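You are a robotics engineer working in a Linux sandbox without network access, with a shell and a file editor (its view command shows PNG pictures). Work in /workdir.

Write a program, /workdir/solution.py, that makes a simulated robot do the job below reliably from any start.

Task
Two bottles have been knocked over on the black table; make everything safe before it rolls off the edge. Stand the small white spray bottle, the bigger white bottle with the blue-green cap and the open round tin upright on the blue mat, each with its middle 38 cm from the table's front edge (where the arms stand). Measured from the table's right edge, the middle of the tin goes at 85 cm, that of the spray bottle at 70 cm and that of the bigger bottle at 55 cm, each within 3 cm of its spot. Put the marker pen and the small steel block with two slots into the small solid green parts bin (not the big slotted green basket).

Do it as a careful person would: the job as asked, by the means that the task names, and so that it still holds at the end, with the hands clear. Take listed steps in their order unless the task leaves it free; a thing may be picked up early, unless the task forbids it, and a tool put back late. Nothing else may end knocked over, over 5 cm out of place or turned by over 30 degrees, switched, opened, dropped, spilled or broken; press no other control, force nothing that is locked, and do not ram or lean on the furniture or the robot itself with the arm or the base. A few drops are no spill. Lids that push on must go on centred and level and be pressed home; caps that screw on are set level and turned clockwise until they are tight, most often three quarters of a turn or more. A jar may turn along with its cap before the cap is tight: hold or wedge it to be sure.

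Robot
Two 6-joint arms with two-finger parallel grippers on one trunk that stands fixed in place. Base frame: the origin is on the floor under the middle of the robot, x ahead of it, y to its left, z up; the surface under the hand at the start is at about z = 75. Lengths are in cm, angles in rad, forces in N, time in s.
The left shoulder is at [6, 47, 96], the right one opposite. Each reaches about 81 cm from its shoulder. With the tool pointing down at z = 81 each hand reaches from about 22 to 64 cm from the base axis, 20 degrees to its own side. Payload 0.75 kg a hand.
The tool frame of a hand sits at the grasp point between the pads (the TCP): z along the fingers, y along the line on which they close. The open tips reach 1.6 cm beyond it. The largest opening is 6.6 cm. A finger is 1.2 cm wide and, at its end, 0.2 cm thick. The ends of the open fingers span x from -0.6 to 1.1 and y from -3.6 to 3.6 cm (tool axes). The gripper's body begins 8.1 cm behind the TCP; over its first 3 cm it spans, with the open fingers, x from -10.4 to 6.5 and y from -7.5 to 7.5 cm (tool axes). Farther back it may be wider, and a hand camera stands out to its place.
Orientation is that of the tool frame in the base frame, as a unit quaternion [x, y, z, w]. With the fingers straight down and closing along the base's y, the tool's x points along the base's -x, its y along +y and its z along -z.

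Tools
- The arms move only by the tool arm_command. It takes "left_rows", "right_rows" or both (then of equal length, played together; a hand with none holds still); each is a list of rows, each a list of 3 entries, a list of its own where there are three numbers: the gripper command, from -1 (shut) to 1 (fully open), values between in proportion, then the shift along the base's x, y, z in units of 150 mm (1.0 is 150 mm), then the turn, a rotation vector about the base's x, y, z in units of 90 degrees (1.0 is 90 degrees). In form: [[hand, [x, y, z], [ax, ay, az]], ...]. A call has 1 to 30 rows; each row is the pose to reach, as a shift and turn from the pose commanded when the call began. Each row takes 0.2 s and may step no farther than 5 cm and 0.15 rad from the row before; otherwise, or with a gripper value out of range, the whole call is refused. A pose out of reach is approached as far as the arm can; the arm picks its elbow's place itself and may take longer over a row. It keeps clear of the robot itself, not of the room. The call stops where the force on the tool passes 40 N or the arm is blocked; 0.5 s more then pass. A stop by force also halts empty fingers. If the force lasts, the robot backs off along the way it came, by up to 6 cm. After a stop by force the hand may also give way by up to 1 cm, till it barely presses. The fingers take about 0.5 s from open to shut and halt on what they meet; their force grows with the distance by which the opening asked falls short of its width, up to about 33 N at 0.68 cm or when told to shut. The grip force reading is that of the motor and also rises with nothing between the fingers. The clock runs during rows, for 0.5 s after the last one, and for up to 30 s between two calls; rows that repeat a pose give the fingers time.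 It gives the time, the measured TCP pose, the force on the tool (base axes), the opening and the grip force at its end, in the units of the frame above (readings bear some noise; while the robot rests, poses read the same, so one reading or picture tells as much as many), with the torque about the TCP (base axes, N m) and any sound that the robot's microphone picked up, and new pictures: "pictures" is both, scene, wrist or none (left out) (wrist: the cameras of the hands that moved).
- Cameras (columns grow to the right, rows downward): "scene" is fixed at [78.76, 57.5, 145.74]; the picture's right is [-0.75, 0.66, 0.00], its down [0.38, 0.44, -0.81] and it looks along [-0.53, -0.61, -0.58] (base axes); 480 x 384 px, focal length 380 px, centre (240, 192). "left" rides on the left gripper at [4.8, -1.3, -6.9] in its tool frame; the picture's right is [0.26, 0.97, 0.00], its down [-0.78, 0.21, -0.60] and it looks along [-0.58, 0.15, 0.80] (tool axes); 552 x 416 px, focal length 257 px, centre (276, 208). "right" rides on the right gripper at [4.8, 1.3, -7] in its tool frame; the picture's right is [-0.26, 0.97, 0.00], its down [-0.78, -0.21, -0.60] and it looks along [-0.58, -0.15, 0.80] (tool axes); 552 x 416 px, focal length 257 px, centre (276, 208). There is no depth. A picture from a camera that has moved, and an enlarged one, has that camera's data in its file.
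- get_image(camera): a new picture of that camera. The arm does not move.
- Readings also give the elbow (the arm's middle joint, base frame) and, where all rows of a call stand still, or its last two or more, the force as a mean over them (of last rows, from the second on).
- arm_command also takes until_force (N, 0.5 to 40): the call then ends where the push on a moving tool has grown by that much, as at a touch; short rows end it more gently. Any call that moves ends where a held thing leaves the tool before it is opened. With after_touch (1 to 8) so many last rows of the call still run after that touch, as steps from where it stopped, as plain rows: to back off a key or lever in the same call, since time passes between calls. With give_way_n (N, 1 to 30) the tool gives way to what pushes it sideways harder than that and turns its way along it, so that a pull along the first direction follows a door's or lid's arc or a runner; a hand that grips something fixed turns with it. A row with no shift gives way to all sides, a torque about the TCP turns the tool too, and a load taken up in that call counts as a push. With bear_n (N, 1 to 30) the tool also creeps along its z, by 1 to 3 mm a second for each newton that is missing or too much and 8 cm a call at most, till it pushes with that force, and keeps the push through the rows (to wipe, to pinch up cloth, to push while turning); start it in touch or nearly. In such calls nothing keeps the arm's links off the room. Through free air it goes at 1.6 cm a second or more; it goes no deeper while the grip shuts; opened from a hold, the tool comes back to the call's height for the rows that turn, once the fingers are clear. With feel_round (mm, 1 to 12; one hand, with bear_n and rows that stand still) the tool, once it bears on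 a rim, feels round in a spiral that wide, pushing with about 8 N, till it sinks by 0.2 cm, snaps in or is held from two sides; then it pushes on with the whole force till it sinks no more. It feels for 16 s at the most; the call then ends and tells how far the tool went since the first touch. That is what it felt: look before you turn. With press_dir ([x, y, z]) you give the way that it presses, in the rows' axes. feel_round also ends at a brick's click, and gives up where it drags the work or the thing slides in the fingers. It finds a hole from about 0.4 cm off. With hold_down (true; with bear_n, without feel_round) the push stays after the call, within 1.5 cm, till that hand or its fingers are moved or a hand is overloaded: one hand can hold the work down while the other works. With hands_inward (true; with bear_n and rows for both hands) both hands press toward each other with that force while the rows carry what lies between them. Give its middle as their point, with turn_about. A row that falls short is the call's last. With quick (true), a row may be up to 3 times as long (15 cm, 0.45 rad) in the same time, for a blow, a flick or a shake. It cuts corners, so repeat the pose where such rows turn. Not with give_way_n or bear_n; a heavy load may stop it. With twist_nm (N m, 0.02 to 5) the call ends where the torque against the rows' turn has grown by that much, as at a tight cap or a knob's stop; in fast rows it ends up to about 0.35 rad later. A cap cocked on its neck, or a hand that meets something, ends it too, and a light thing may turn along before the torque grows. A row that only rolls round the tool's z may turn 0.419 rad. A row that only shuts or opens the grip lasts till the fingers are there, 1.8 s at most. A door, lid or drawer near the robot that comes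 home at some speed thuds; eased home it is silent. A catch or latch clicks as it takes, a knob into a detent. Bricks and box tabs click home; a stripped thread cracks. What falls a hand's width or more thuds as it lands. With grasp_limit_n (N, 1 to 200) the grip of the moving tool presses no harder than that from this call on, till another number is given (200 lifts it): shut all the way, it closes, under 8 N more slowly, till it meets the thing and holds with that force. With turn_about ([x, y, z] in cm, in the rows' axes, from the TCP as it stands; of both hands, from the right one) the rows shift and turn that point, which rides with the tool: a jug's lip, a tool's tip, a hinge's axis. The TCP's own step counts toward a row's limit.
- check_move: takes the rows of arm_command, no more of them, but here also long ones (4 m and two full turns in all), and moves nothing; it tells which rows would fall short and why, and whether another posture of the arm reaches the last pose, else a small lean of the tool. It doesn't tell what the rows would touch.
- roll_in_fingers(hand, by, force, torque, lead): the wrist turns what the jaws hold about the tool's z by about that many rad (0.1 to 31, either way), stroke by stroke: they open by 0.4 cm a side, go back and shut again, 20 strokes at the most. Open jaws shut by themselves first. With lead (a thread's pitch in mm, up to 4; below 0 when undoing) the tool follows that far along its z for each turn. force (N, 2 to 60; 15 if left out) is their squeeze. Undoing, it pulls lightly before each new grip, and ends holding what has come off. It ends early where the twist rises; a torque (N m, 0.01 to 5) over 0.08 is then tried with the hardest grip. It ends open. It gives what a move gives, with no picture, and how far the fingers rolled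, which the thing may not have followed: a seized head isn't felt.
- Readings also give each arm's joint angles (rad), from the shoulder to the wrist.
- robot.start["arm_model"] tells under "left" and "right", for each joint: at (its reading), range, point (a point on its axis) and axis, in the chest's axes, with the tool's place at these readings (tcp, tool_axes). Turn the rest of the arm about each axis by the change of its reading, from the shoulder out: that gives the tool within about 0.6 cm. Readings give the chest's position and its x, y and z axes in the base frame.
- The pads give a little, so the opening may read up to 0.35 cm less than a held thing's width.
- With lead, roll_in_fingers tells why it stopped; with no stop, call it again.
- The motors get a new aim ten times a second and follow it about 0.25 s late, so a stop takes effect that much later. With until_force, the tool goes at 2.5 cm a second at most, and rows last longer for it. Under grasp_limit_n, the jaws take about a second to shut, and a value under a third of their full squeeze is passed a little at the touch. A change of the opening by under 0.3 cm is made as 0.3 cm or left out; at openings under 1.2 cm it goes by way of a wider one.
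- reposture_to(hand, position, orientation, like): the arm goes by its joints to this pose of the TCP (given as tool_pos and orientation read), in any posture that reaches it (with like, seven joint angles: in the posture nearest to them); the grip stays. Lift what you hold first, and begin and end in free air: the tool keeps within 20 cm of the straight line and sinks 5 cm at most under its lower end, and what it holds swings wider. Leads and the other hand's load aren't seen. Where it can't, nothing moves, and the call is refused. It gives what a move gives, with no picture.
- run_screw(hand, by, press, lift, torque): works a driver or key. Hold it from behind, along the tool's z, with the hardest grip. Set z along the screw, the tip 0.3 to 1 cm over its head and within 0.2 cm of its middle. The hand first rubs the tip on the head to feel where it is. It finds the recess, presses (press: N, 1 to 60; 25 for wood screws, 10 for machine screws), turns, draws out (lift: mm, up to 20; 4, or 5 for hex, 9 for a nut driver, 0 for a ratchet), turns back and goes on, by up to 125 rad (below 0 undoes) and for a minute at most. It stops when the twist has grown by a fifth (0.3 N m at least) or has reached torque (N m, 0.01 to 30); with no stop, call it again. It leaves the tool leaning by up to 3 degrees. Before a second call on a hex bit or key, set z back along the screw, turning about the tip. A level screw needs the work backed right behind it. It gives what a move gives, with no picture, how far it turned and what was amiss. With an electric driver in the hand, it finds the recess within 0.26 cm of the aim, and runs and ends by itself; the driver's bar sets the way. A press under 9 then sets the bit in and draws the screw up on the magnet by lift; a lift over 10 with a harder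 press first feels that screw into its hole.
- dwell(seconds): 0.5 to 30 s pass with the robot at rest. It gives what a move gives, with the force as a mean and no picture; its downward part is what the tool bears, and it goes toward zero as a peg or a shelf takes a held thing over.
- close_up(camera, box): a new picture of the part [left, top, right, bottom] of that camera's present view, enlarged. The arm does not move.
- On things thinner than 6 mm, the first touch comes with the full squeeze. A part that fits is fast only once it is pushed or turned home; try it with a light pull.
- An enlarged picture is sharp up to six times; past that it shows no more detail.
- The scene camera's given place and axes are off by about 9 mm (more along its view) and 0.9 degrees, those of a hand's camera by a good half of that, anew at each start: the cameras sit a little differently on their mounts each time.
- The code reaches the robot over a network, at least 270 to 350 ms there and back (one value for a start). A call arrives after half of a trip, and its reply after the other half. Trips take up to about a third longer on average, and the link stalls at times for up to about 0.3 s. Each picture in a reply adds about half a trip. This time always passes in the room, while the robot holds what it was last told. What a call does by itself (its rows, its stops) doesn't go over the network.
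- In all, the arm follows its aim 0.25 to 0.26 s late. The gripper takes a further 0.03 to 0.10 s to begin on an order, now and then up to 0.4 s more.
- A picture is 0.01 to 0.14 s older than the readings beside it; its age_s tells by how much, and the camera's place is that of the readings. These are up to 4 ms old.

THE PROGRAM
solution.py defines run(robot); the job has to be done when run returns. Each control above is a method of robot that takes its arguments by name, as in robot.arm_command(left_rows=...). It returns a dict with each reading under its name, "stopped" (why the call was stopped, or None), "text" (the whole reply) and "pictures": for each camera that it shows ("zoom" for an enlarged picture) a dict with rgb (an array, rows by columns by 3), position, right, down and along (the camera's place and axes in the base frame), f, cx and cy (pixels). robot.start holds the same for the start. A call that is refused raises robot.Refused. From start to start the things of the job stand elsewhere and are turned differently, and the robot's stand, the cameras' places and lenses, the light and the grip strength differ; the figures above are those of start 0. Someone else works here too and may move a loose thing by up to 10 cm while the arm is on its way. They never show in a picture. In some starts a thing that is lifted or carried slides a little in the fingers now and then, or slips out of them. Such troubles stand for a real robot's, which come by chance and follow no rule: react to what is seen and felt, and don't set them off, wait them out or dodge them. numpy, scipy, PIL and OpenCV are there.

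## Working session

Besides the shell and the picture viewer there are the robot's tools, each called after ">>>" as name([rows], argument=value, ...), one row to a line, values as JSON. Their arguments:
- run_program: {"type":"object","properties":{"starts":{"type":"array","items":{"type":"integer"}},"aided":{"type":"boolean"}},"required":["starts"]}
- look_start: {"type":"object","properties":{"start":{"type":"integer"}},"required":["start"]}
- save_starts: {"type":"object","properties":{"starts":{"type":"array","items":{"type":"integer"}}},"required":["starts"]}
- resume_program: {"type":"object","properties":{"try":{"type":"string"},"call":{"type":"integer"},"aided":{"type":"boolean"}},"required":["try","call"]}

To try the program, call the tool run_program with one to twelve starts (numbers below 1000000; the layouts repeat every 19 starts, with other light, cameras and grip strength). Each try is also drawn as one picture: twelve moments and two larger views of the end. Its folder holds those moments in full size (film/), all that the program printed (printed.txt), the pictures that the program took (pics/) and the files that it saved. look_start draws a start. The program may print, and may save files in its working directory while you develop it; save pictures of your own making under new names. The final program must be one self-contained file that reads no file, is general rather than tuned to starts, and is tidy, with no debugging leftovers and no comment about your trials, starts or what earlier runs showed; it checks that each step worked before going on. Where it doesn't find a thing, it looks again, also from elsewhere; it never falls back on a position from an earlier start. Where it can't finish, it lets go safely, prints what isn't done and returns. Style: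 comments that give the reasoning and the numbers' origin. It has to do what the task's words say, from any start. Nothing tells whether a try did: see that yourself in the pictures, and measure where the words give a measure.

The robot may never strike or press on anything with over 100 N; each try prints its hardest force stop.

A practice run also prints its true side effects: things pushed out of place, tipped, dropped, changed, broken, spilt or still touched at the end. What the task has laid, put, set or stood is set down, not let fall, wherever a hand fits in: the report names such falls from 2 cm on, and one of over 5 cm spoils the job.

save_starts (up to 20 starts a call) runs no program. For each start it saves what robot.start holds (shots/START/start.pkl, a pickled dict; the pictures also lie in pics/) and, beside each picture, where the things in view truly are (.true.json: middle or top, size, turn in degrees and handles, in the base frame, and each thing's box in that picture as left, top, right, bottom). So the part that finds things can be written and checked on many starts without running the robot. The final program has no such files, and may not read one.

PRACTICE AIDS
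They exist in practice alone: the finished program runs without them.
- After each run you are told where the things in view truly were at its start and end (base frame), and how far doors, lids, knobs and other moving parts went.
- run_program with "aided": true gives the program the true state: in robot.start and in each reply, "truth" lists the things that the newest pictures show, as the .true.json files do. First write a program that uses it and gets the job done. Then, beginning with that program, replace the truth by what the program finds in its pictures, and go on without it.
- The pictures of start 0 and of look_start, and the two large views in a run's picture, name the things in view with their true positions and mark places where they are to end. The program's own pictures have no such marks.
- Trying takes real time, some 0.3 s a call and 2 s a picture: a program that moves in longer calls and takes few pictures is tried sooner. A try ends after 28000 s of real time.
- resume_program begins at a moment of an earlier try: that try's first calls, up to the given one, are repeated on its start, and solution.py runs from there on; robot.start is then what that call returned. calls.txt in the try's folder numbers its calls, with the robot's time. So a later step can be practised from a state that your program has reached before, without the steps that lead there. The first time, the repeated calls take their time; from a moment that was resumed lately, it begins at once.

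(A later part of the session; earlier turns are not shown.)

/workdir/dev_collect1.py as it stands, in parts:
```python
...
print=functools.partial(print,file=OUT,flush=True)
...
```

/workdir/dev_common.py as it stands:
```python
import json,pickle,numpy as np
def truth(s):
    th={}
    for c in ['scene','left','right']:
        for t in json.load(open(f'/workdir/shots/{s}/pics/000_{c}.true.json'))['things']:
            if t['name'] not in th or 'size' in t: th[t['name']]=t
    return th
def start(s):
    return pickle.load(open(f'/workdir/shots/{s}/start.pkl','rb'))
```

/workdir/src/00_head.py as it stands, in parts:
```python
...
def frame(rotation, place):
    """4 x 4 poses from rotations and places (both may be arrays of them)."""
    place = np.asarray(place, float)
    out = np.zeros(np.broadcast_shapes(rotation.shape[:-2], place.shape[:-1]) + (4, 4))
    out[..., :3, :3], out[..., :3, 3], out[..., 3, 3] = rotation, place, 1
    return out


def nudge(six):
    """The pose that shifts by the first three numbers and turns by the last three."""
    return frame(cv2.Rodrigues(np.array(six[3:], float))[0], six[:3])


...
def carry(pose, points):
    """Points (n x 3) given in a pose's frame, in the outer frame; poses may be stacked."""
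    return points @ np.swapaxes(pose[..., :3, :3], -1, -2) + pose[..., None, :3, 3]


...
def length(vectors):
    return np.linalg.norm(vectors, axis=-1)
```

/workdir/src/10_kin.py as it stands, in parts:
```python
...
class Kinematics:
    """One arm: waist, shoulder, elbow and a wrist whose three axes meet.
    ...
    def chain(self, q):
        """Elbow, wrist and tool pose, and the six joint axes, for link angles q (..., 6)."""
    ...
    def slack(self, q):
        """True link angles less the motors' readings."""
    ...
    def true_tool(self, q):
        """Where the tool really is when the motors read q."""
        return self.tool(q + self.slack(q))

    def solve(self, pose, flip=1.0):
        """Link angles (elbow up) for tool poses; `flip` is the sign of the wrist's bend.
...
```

```bash
cd /workdir && cp -r src src_old && cat > src/15_body.py <<'E'
# --------------------------------------------------------------------------- the robot's body
# Sizes are from the robot's description and from scaled pictures of the gripper (tool frame).
OPEN = 6.6
FINGER_TIP = 1.56  # how far the tips reach beyond the TCP


def taper(first, second):
    """Corners (2 x 2 x 2) of the solid between two rectangles (x from, to, y from, to, z)."""
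    return np.array([[[(end[i], end[2 + j], end[4]) for end in (first, second)]
                      for j in (0, 1)] for i in (0, 1)], float)


def cuboid(x, y, z):
    return taper((*x, *y, z[0]), (*x, *y, z[1]))


def skin(corners, spacing):
    """Points all over such a solid's faces, at most `spacing` apart."""
    counts = [int(np.ceil(length(np.diff(corners, axis=k)).max() / spacing)) + 1 for k in range(3)]
    shares = np.stack(np.meshgrid(*[np.linspace(0, 1, n) for n in counts]), -1).reshape(-1, 3)
    shares = shares[((shares == 0) | (shares == 1)).any(1)]
    weights = np.stack([1 - shares, shares], -1)
    return np.einsum("ni,nj,nk,ijkc->nc", weights[:, 0], weights[:, 1], weights[:, 2], corners)


def fingers(gap):
    """Each finger as a wedge and the root that joins it to the rail."""
    inner = gap / 2
    tip = (-0.3, 1.0, inner, inner + 0.3, FINGER_TIP)
    root = (-2.4, 2.7, inner + 0.4, inner + 2.95)
    one = [taper(tip, (*root, -5.5)), taper((*root, -5.5), (*root, -7.6))]
    return one + [solid * [1, -1, 1] for solid in one]


PALM = [cuboid((-1.9, 2.4), (-7.6, 7.6), (-7.6, -10.4)),  # rail of the fingers
        cuboid((-11.3, -3.0), (-2.6, 2.6), (-9.8, -14.2)),  # bracket
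        cuboid((-3.5, 6.7), (-2.6, 2.6), (-10.0, -13.5)),  # motor and camera holder
        cuboid((-3.8, 3.8), (-3.8, 3.8), (-13.5, -23.0)),  # wrist
        cuboid((4.4, 6.7), (-2.5, 2.5), (-7.3, -10.0))]  # camera
LINK_RADIUS = 4.0
PLATE = cuboid((-20.0, 17.6), (-60.8, 60.8), (78.3, 83.3))  # both arms stand on it


def link_points(start, end, radius=LINK_RADIUS):
    """Points whose hull covers an arm's link."""
    around = np.array(list(itertools.product((-1, 0, 1), repeat=3)), float)
    around *= radius / np.maximum(length(around), 1)[:, None]
    return (np.linspace(start, end, 6)[:, None] + around).reshape(-1, 3)


E
cat > src/20_view.py <<'E'
# ----------------------------------------------------------------------------------- pictures
# Maps of the table cover all that the two hands can reach, and the table's ends beside that.
MAP_CORNER, MAP_SIZE = np.array([6.0, -100.0]), np.array([76, 200])


class View:
    """A picture with its camera's pose, as read and as calibrated, and the robot's state then."""

    def __init__(self, picture, camera, joints, gaps):
        self.rgb, self.camera, self.joints, self.gaps = picture["rgb"], camera, joints, gaps
        self.f, self.centre = picture["f"], np.array([picture["cx"], picture["cy"]]) - 0.5
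        axes = np.array([picture["right"], picture["down"], picture["along"]]).T
        self.read = frame(Rotation.from_matrix(axes).as_matrix(), picture["position"])
        self.pose = self.read
        self.free = np.ones(self.rgb.shape[:2], np.uint8)  # zero where the robot hides the view

    def project(self, points, pose=None):
        """Pixels of points; those behind the camera land far outside the picture."""
        pose = self.pose if pose is None else pose
        local = (points - pose[:3, 3]) @ pose[:3, :3]
        pixels = local[..., :2] / np.maximum(local[..., 2:], 0.1) * self.f + self.centre
        return np.where(local[..., 2:] > 0.1, np.clip(pixels, -9e3, 9e3), -9e3)

    def depth(self, points):
        return (points - self.pose[:3, 3]) @ self.pose[:3, 2]

    def on_table(self, pixels, pose=None):
        """Where the rays through these pixels meet the table top."""
        pose = self.pose if pose is None else pose
        rays = np.column_stack([(pixels - self.centre) / self.f, np.ones(len(pixels))]) @ pose[:3, :3].T
        return pose[:3, 3] + rays * ((TABLE_Z - pose[2, 3]) / rays[:, 2:])

    def cover(self, mask, points, border):
        """Clear the mask where the hull of these points shows, and `border` pixels around it."""
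        points = points[self.depth(points) > 0.7]
        if len(points) > 2:
            hull = cv2.convexHull(self.project(points).round().astype(np.int32))
            cv2.fillConvexPoly(mask, hull, 0)
            cv2.polylines(mask, [hull], True, 0, 2 * border + 1)

    def flatten(self, image, scale, height=0.0):
        """An image of this view laid onto the map, `height` above the table; `scale` cells a cm."""
        lens = np.array([[self.f, 0, self.centre[0]], [0, self.f, self.centre[1]], [0, 0, 1]])
        corner = np.array([*MAP_CORNER, TABLE_Z + height]) - self.pose[:3, 3]
        warp = lens @ self.pose[:3, :3].T @ np.column_stack([[0, 1 / scale, 0], [1 / scale, 0, 0], corner])
        rows, columns = MAP_SIZE * scale
        flat = cv2.warpPerspective(image, warp, (columns, rows), flags=cv2.INTER_LINEAR | cv2.WARP_INVERSE_MAP)
        flat[warp[2, 0] * np.arange(columns) + warp[2, 1] * np.arange(rows)[:, None] + warp[2, 2] < 1] = 0
        return flat


def sample(image, pixels):
    """Interpolated values of an image at pixels (..., 2); zero outside it."""
    flat = pixels.reshape(-1, 2).astype(np.float32)
    count = len(flat)
    flat = np.concatenate([flat, np.zeros((512 - count % 512, 2), np.float32)]).reshape(-1, 512, 2)
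    values = cv2.remap(image, flat, None, cv2.INTER_LINEAR)
    return values.reshape((-1,) + image.shape[2:])[:count].reshape(pixels.shape[:-1] + image.shape[2:])


def map_places(scale):
    """The x and y of every cell of the map."""
    return np.moveaxis(np.indices(MAP_SIZE * scale), 0, -1) / scale + MAP_CORNER


def log_grey(view):
    """The logarithm brings out the black top's faint mottling as strongly as the tape's."""
    return np.log(cv2.GaussianBlur(view.rgb.mean(2).astype(np.float32), (0, 0), 0.7) + 12)


E
cat > src/30_cal.py <<'E'
# -------------------------------------------------------------------------------- calibration
def table_features(view, scale=5):
    """SIFT features of the picture laid flat on the table: their pixels and descriptors."""
    flat = np.clip((view.flatten(log_grey(view), scale) - 3.0) * 98, 0, 255).astype(np.uint8)
    away = np.hypot(length(map_places(scale) - view.pose[:2, 3]), view.pose[2, 3] - TABLE_Z)
    free = (view.flatten(view.free * 255, scale) > 250) & (away < 0.3 * view.f)  # a pixel under 3 mm
    free = cv2.erode(free.astype(np.uint8), np.ones((9, 9)))
    sift = cv2.SIFT_create(contrastThreshold=0.006)
    points = sorted({p.pt: p for p in sift.detect(flat, free)}.values(), key=lambda p: -p.response)[:1000]
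    if len(points) < 20:
        return None
    for point in points:
        point.angle = 0  # all flattened pictures share the base's axes
    points, descriptors = sift.compute(flat, points)
    spots = np.array([[*(MAP_CORNER + np.array(p.pt[::-1]) / scale), TABLE_Z] for p in points])
    return view.project(spots), descriptors / length(descriptors)[:, None]


def match(views, features, reach):
    """Pixels in two views that show the same spots of the table, at most `reach` apart as now placed."""
    if None in features or views[0].camera == views[1].camera == "scene":
        return None
    (pixels_a, codes_a), (pixels_b, codes_b) = features
    spots_a, spots_b = views[0].on_table(pixels_a)[:, :2], views[1].on_table(pixels_b)[:, :2]
    apart = (spots_a ** 2).sum(1)[:, None] + (spots_b ** 2).sum(1) - 2 * spots_a @ spots_b.T
    likeness = np.where(apart < reach ** 2, codes_a @ codes_b.T, 0)
    best = likeness.argmax(1)
    rows = np.arange(len(best))
    rows = rows[(likeness.argmax(0)[best] == rows) & (likeness[rows, best] > 0.88)]
    if len(rows) < 12:
        return None
    _, agree = cv2.findHomography(spots_a[rows], spots_b[best[rows]], cv2.RANSAC, 0.25)
    if agree is None or agree.sum() < 12:
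        return None
    rows = rows[agree[:, 0] > 0]
    rows = rows[::len(rows) // 60 + 1]
    return pixels_a[rows], pixels_b[best[rows]]


def mismatch(views, poses, pixels):
    """How far matched pixels lie from the picture of their common spot on the table."""
    spots = sum(view.on_table(seen, pose) for view, pose, seen in zip(views, poses, pixels)) / 2
    return np.hstack([view.project(spots, pose) - seen for view, pose, seen in zip(views, poses, pixels)])


class Calibration:
    """Finds the errors of arms and cameras that make all pictures of the table top agree.

    `values` holds, for each arm, the twelve errors of its joints and its camera's shift and turn
    on the mount, then the scene camera's shift and turn.
    """

    # Expected sizes of these errors, from the robot's description.
    SPREAD = np.array(2 * ([0.03] * 6 + [1e-9, 3e-4, 5e-4, 1e-3, 1e-3, 1e-9] + [0.35] * 3 + [0.006] * 3)
                      + [0.6, 0.6, 0.9] + [0.012] * 3)
    FIRST = {"left": 0, "right": 18}
    # Edges of an open finger as its hand's camera sees them (tool frame).
    FINGER_EDGES = np.array([[1.45, 4.72, -1.5], [0.85, 3.3, 1.56], [-0.17, 3.29, 1.56], [-1.72, 3.7, -3.0]])

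    def __init__(self, start):
        self.arms = {hand: Kinematics(start, hand) for hand in HANDS}
        self.values = np.zeros(42)

    def poses(self, views, values):
        """The cameras' true poses under these errors."""
        poses = np.array([view.read for view in views])
        cameras = np.array([view.camera for view in views])
        for hand, first in self.FIRST.items():
            arm, own = self.arms[hand], cameras == hand
            arm.errors = values[first:first + 12]
            q = np.array([view.joints[hand] for view in views])[own]
            poses[own] = (arm.true_tool(q) @ np.linalg.inv(arm.tool(q)) @ poses[own]
                          @ nudge(values[first + 12:first + 18]))
        poses[cameras == "scene"] = poses[cameras == "scene"] @ nudge(values[36:])
        return poses

    def place(self, view, border=6):
        """Give a view its true pose and mask the robot out of it."""
        view.pose = self.poses([view], self.values)[0]
        view.free[:] = 1
        view.cover(view.free, skin(PLATE, 8), 2)
        for hand, arm in self.arms.items():
            q = view.joints[hand]
            elbow, wrist, tool, _ = arm.chain(q + arm.slack(q))
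            solids = fingers(view.gaps[hand]) + (PALM[:2] if hand == view.camera else PALM)
            for solid in solids:
                view.cover(view.free, carry(tool, skin(solid, 2)), border)
            view.cover(view.free, link_points(arm.shoulder - 9 * UP, arm.shoulder, 7.0), 2)
            view.cover(view.free, link_points(arm.shoulder, elbow), 2)
            view.cover(view.free, link_points(elbow, wrist), 2)

    def fit(self, views):
        """Calibrate from these views; tells whether each hand's pictures were tied in."""
        centre, spread = np.zeros(42), self.SPREAD.copy()
        # First round: as read, two pictures may disagree by 12 cm and the fingers by 25 pixels.
        for reach, border, miss in ((12, 25, 30), (1.5, 6, 2)):
            for view in views:
                self.place(view, border)
            features = [table_features(view) for view in views]
            pairs = {(a, b): match((views[a], views[b]), (features[a], features[b]), reach)
                     for a, b in itertools.combinations(range(len(views)), 2)}
            pairs = {pair: pixels for pair, pixels in pairs.items() if pixels}
            poses = self._adjust(views, pairs, centre, spread, miss)
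            for hand, first in self.FIRST.items():
                mount = slice(first + 12, first + 15)
                centre[mount], spread[mount] = self._mount_shift(views, hand), 0.05
        for view, pose in zip(views, poses):
            self.place(view)
            view.pose = pose
        tied = [views[index].camera for index in set(itertools.chain(*pairs))]
        return all(tied.count(hand) >= 4 for hand in HANDS)

    def _mount_shift(self, views, hand):
        """The camera's shift on its mount, from where the fingers show in the mean picture.

        This matters most for grasping, as things are then measured against the fingers.
        """
        own = [view for view in views if view.camera == hand]
        view, first = own[0], self.FIRST[hand]
        mean = np.mean([log_grey(each) for each in own], 0)
        mount = np.linalg.inv(self.arms[hand].tool(view.joints[hand])) @ view.read
        turn = nudge([0, 0, 0, *self.values[first + 15:first + 18]])
        corners = np.array([self.FINGER_EDGES, self.FINGER_EDGES[::-1] * [1, -1, 1]])
        points = np.linspace(corners[:, :-1], corners[:, 1:], 16)[1:-1]
        along = np.diff(view.project(corners, mount), axis=1)
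        outward = along[..., ::-1] * [-1, 1] / length(along)[..., None]
        best = np.zeros(3)
        for step, blur in ((0.35, 6.0), (0.12, 2.0), (0.04, 0.8)):
            image = cv2.GaussianBlur(mean, (0, 0), blur)
            shifts = best + step * np.array(list(itertools.product(range(-4, 5), repeat=3)))
            pixels = view.project(points - (shifts @ mount[:3, :3].T)[:, None, None, None], mount @ turn)
            light, dark = (sample(image, pixels + side * blur * outward) for side in (1, -1))
            contrast = np.clip(light - dark, -0.3, 0.3) * (light > 2.5) * (dark > 2.5)
            best = shifts[contrast.sum((1, 2, 3)).argmax()]
        return best

    def _adjust(self, views, pairs, centre, spread, miss):
        """Robust Gauss-Newton over the shared errors and a little play for each hand picture."""
        count, tiny = len(views), 1e-5
        play = [[1e-3] * 3 + [1e-5] * 3 if view.camera == "scene" else [0.1] * 3 + [0.003] * 3 for view in views]
        spread, centre = np.concatenate([spread, *play]), np.concatenate([centre, np.zeros(6 * count)])
        state = np.concatenate([self.values, np.zeros(6 * count)])
        probes = [nudge(six) for six in tiny * np.eye(6)]
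        for round_ in range(8 if miss > 2 else 5):
            base = self.poses(views, state[:42])
            poses = base @ [nudge(six) for six in state[42:].reshape(-1, 6)]
            # How each unknown shifts and turns each camera.
            moves = [np.linalg.inv(base) @ self.poses(views, state[:42] + probe) for probe in tiny * np.eye(42)]
            effect = np.array(moves)[..., [0, 1, 2, 2, 0, 1], [3, 3, 3, 1, 2, 0]].reshape(42, -1).T / tiny
            effect = np.hstack([effect, np.eye(6 * count)])
            normal, slope = np.zeros((6 * count, 6 * count)), np.zeros(6 * count)
            scale = max(0.5, miss / 2 ** round_)  # pixels; wider misses count less and less
            for (a, b), pixels in pairs.items():
                both = (views[a], views[b])
                error = mismatch(both, (poses[a], poses[b]), pixels)
                tried = [(poses[a] @ p, poses[b]) for p in probes] + [(poses[a], poses[b] @ p) for p in probes]
                change = np.stack([mismatch(both, each, pixels) - error for each in tried], -1) / tiny
                weight = 1 / (1 + (length(error) / scale) ** 2) / max(scale, 1) ** 2
                index = np.r_[6 * a:6 * a + 6, 6 * b:6 * b + 6]
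                normal[np.ix_(index, index)] += np.einsum("nij,nik,n->jk", change, change, weight)
                slope[index] += np.einsum("nij,ni,n->j", change, error, weight)
            state = state - np.linalg.solve(effect.T @ normal @ effect + np.diag(spread ** -2),
                                            effect.T @ slope + (state - centre) / spread ** 2)
        self.values = state[:42]
        return self.poses(views, self.values) @ [nudge(six) for six in state[42:].reshape(-1, 6)]


E
cat > dev.py <<'E'
import sys,pickle,time,glob,os,json
for _f in sorted(glob.glob('/workdir/src/*.py')): exec(compile(open(_f).read(),_f,'exec'))
np.set_printoptions(precision=2,suppress=True,linewidth=200)
from dev_common import truth,start
def load(path):
    L=pickle.load(open(path,'rb')); V=[]; q={}; g={}; st=L[0][1]
    for tag,r in L:
        for h in HANDS:
            if h+'_joint angles' in r: q[h]=np.array(r[h+'_joint angles'])[JOINTS]; g[h]=r[h+'_finger_gap']
        for k,p in r.get('pictures',{}).items():
            v=View(p,'scene' if k=='zoom' else k,dict(q),dict(g)); v.tag=tag; V.append(v)
    return st,V
def sheet(ims,name,cols=5,w=400):
    ims=[cv2.resize(i,(w,w*3//4),interpolation=cv2.INTER_AREA) for i in ims]
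    while len(ims)%cols: ims.append(ims[0]*0)
    cv2.imwrite(f'/workdir/view/{name}.png',np.vstack([np.hstack(ims[i:i+cols]) for i in range(0,len(ims),cols)])[:,:,::-1])
E
cat > t1.py <<'E'
from dev import *
for run in sys.argv[1:]:
    st,V=load(f'runs/{run}/log.pkl'); V=[v for v in V if v.tag!='check']
    C=Calibration(st); t=time.time(); ok=C.fit(V); x=pickle.load(open(f'runs/{run}/cal.pkl','rb'))[1]
    print(run,ok,round(time.time()-t,1),C.values[12:15],x[12:15],C.values[30:33],x[30:33])
sheet([np.where(v.free[...,None]>0,v.rgb,(v.rgb*.6+[90,0,0]).astype(np.uint8)) for v in V],'s',7,280)
E
python t1.py 007_start5 007_start13 006_start2 007_start3
```

```text
007_start5 True 6.3 [-0.14  0.29  0.41] [-0.17  0.45  0.21] [-0.36 -0.58  0.44] [-0.29 -0.34  0.05]
007_start13 True 6.3 [0.1  0.41 0.47] [0.08 0.49 0.26] [-0.13  0.43  0.15] [-0.23  0.31  0.15]
006_start2 True 6.1 [0.19 0.43 1.34] [0.17 0.69 0.94] [ 0.43 -0.17  0.29] [ 0.51 -0.17  0.13]
007_start3 True 6.7 [ 0.58 -0.29 -0.72] [ 0.51 -0.34 -0.37] [-0.32  0.26 -0.75] [-0.26  0.16 -0.37]
```

View /workdir/view/s.png

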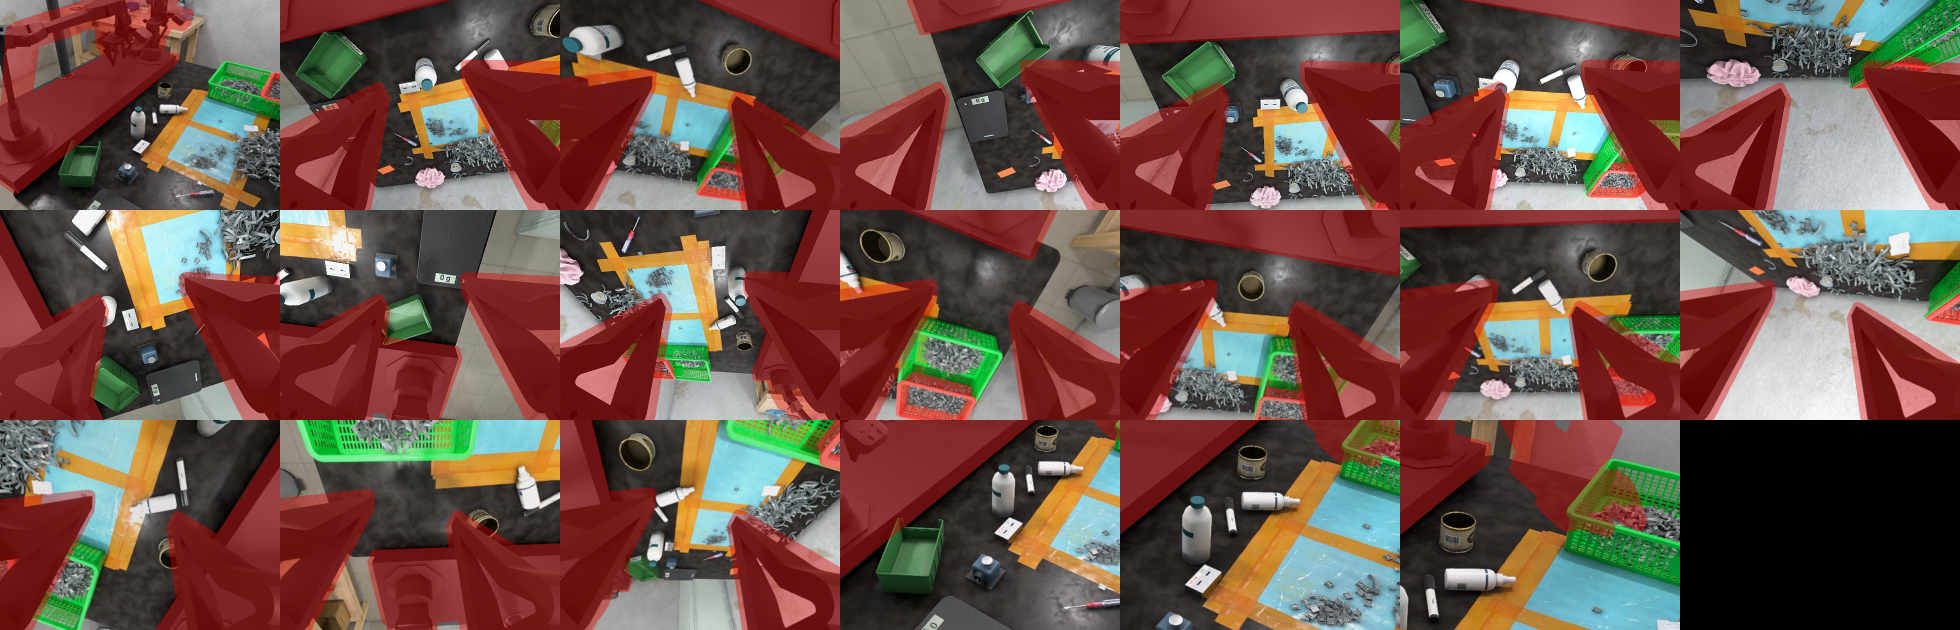

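```bash
cd /workdir && cat >> dev.py <<'E'
def calibrated(run):
    f=f'/workdir/runs/{run}/cal2.pkl'
    st,V=load(f'/workdir/runs/{run}/log.pkl'); C=Calibration(st)
    S=[v for v in V if v.tag in('start','survey','zoom')]
    if os.path.exists(f): C.values,P=pickle.load(open(f,'rb'))
    else:
        C.fit(S); P=[v.pose for v in S]; pickle.dump((C.values,P),open(f,'wb'))
    for v in V: C.place(v)
    for v,p in zip(S,P): v.pose=p
    return st,V,C
def alltruth(s):
    t={}
    for k in (s%19+19,s%19): t.update(truth(k))
    return t
def crop(v,c,half,size=160):
    c=np.array(c,float); d=v.depth(c)
    if d<3: return None
    p=v.project(c); k=half*v.f/d*2/size
    if not sample(v.free,p[None])[0]: return None
    M=np.array([[k,0,p[0]-k*size/2],[0,k,p[1]-k*size/2]])
    return cv2.warpAffine(v.rgb,M,(size,size),flags=cv2.INTER_CUBIC|cv2.WARP_INVERSE_MAP)
E
cat > t2.py <<'E'
from dev import *
RUNS=['007_start3','007_start5','007_start10','007_start13','007_start14','007_start18','006_start2','006_start6']
for name,half,out in (('marker pen',8,'a'),('gauge block',5.5,'b'),('cream tin',6,'c'),('green spare bin',12,'d')):
    rows=[]
    for run in RUNS:
        st,V,C=calibrated(run); t=alltruth(int(run.split('start')[1]))[name]
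        ims=[i for v in V if (i:=crop(v,t['centre'],half,130)) is not None]
        ims=ims[:10]+ims[10:][-2:]
        rows.append(np.hstack(ims+[ims[0]*0]*(12-len(ims))))
    cv2.imwrite(f'view/{out}.png',np.vstack(rows)[:,:,::-1])
E
python t2.py
```

```text
(no output)
```

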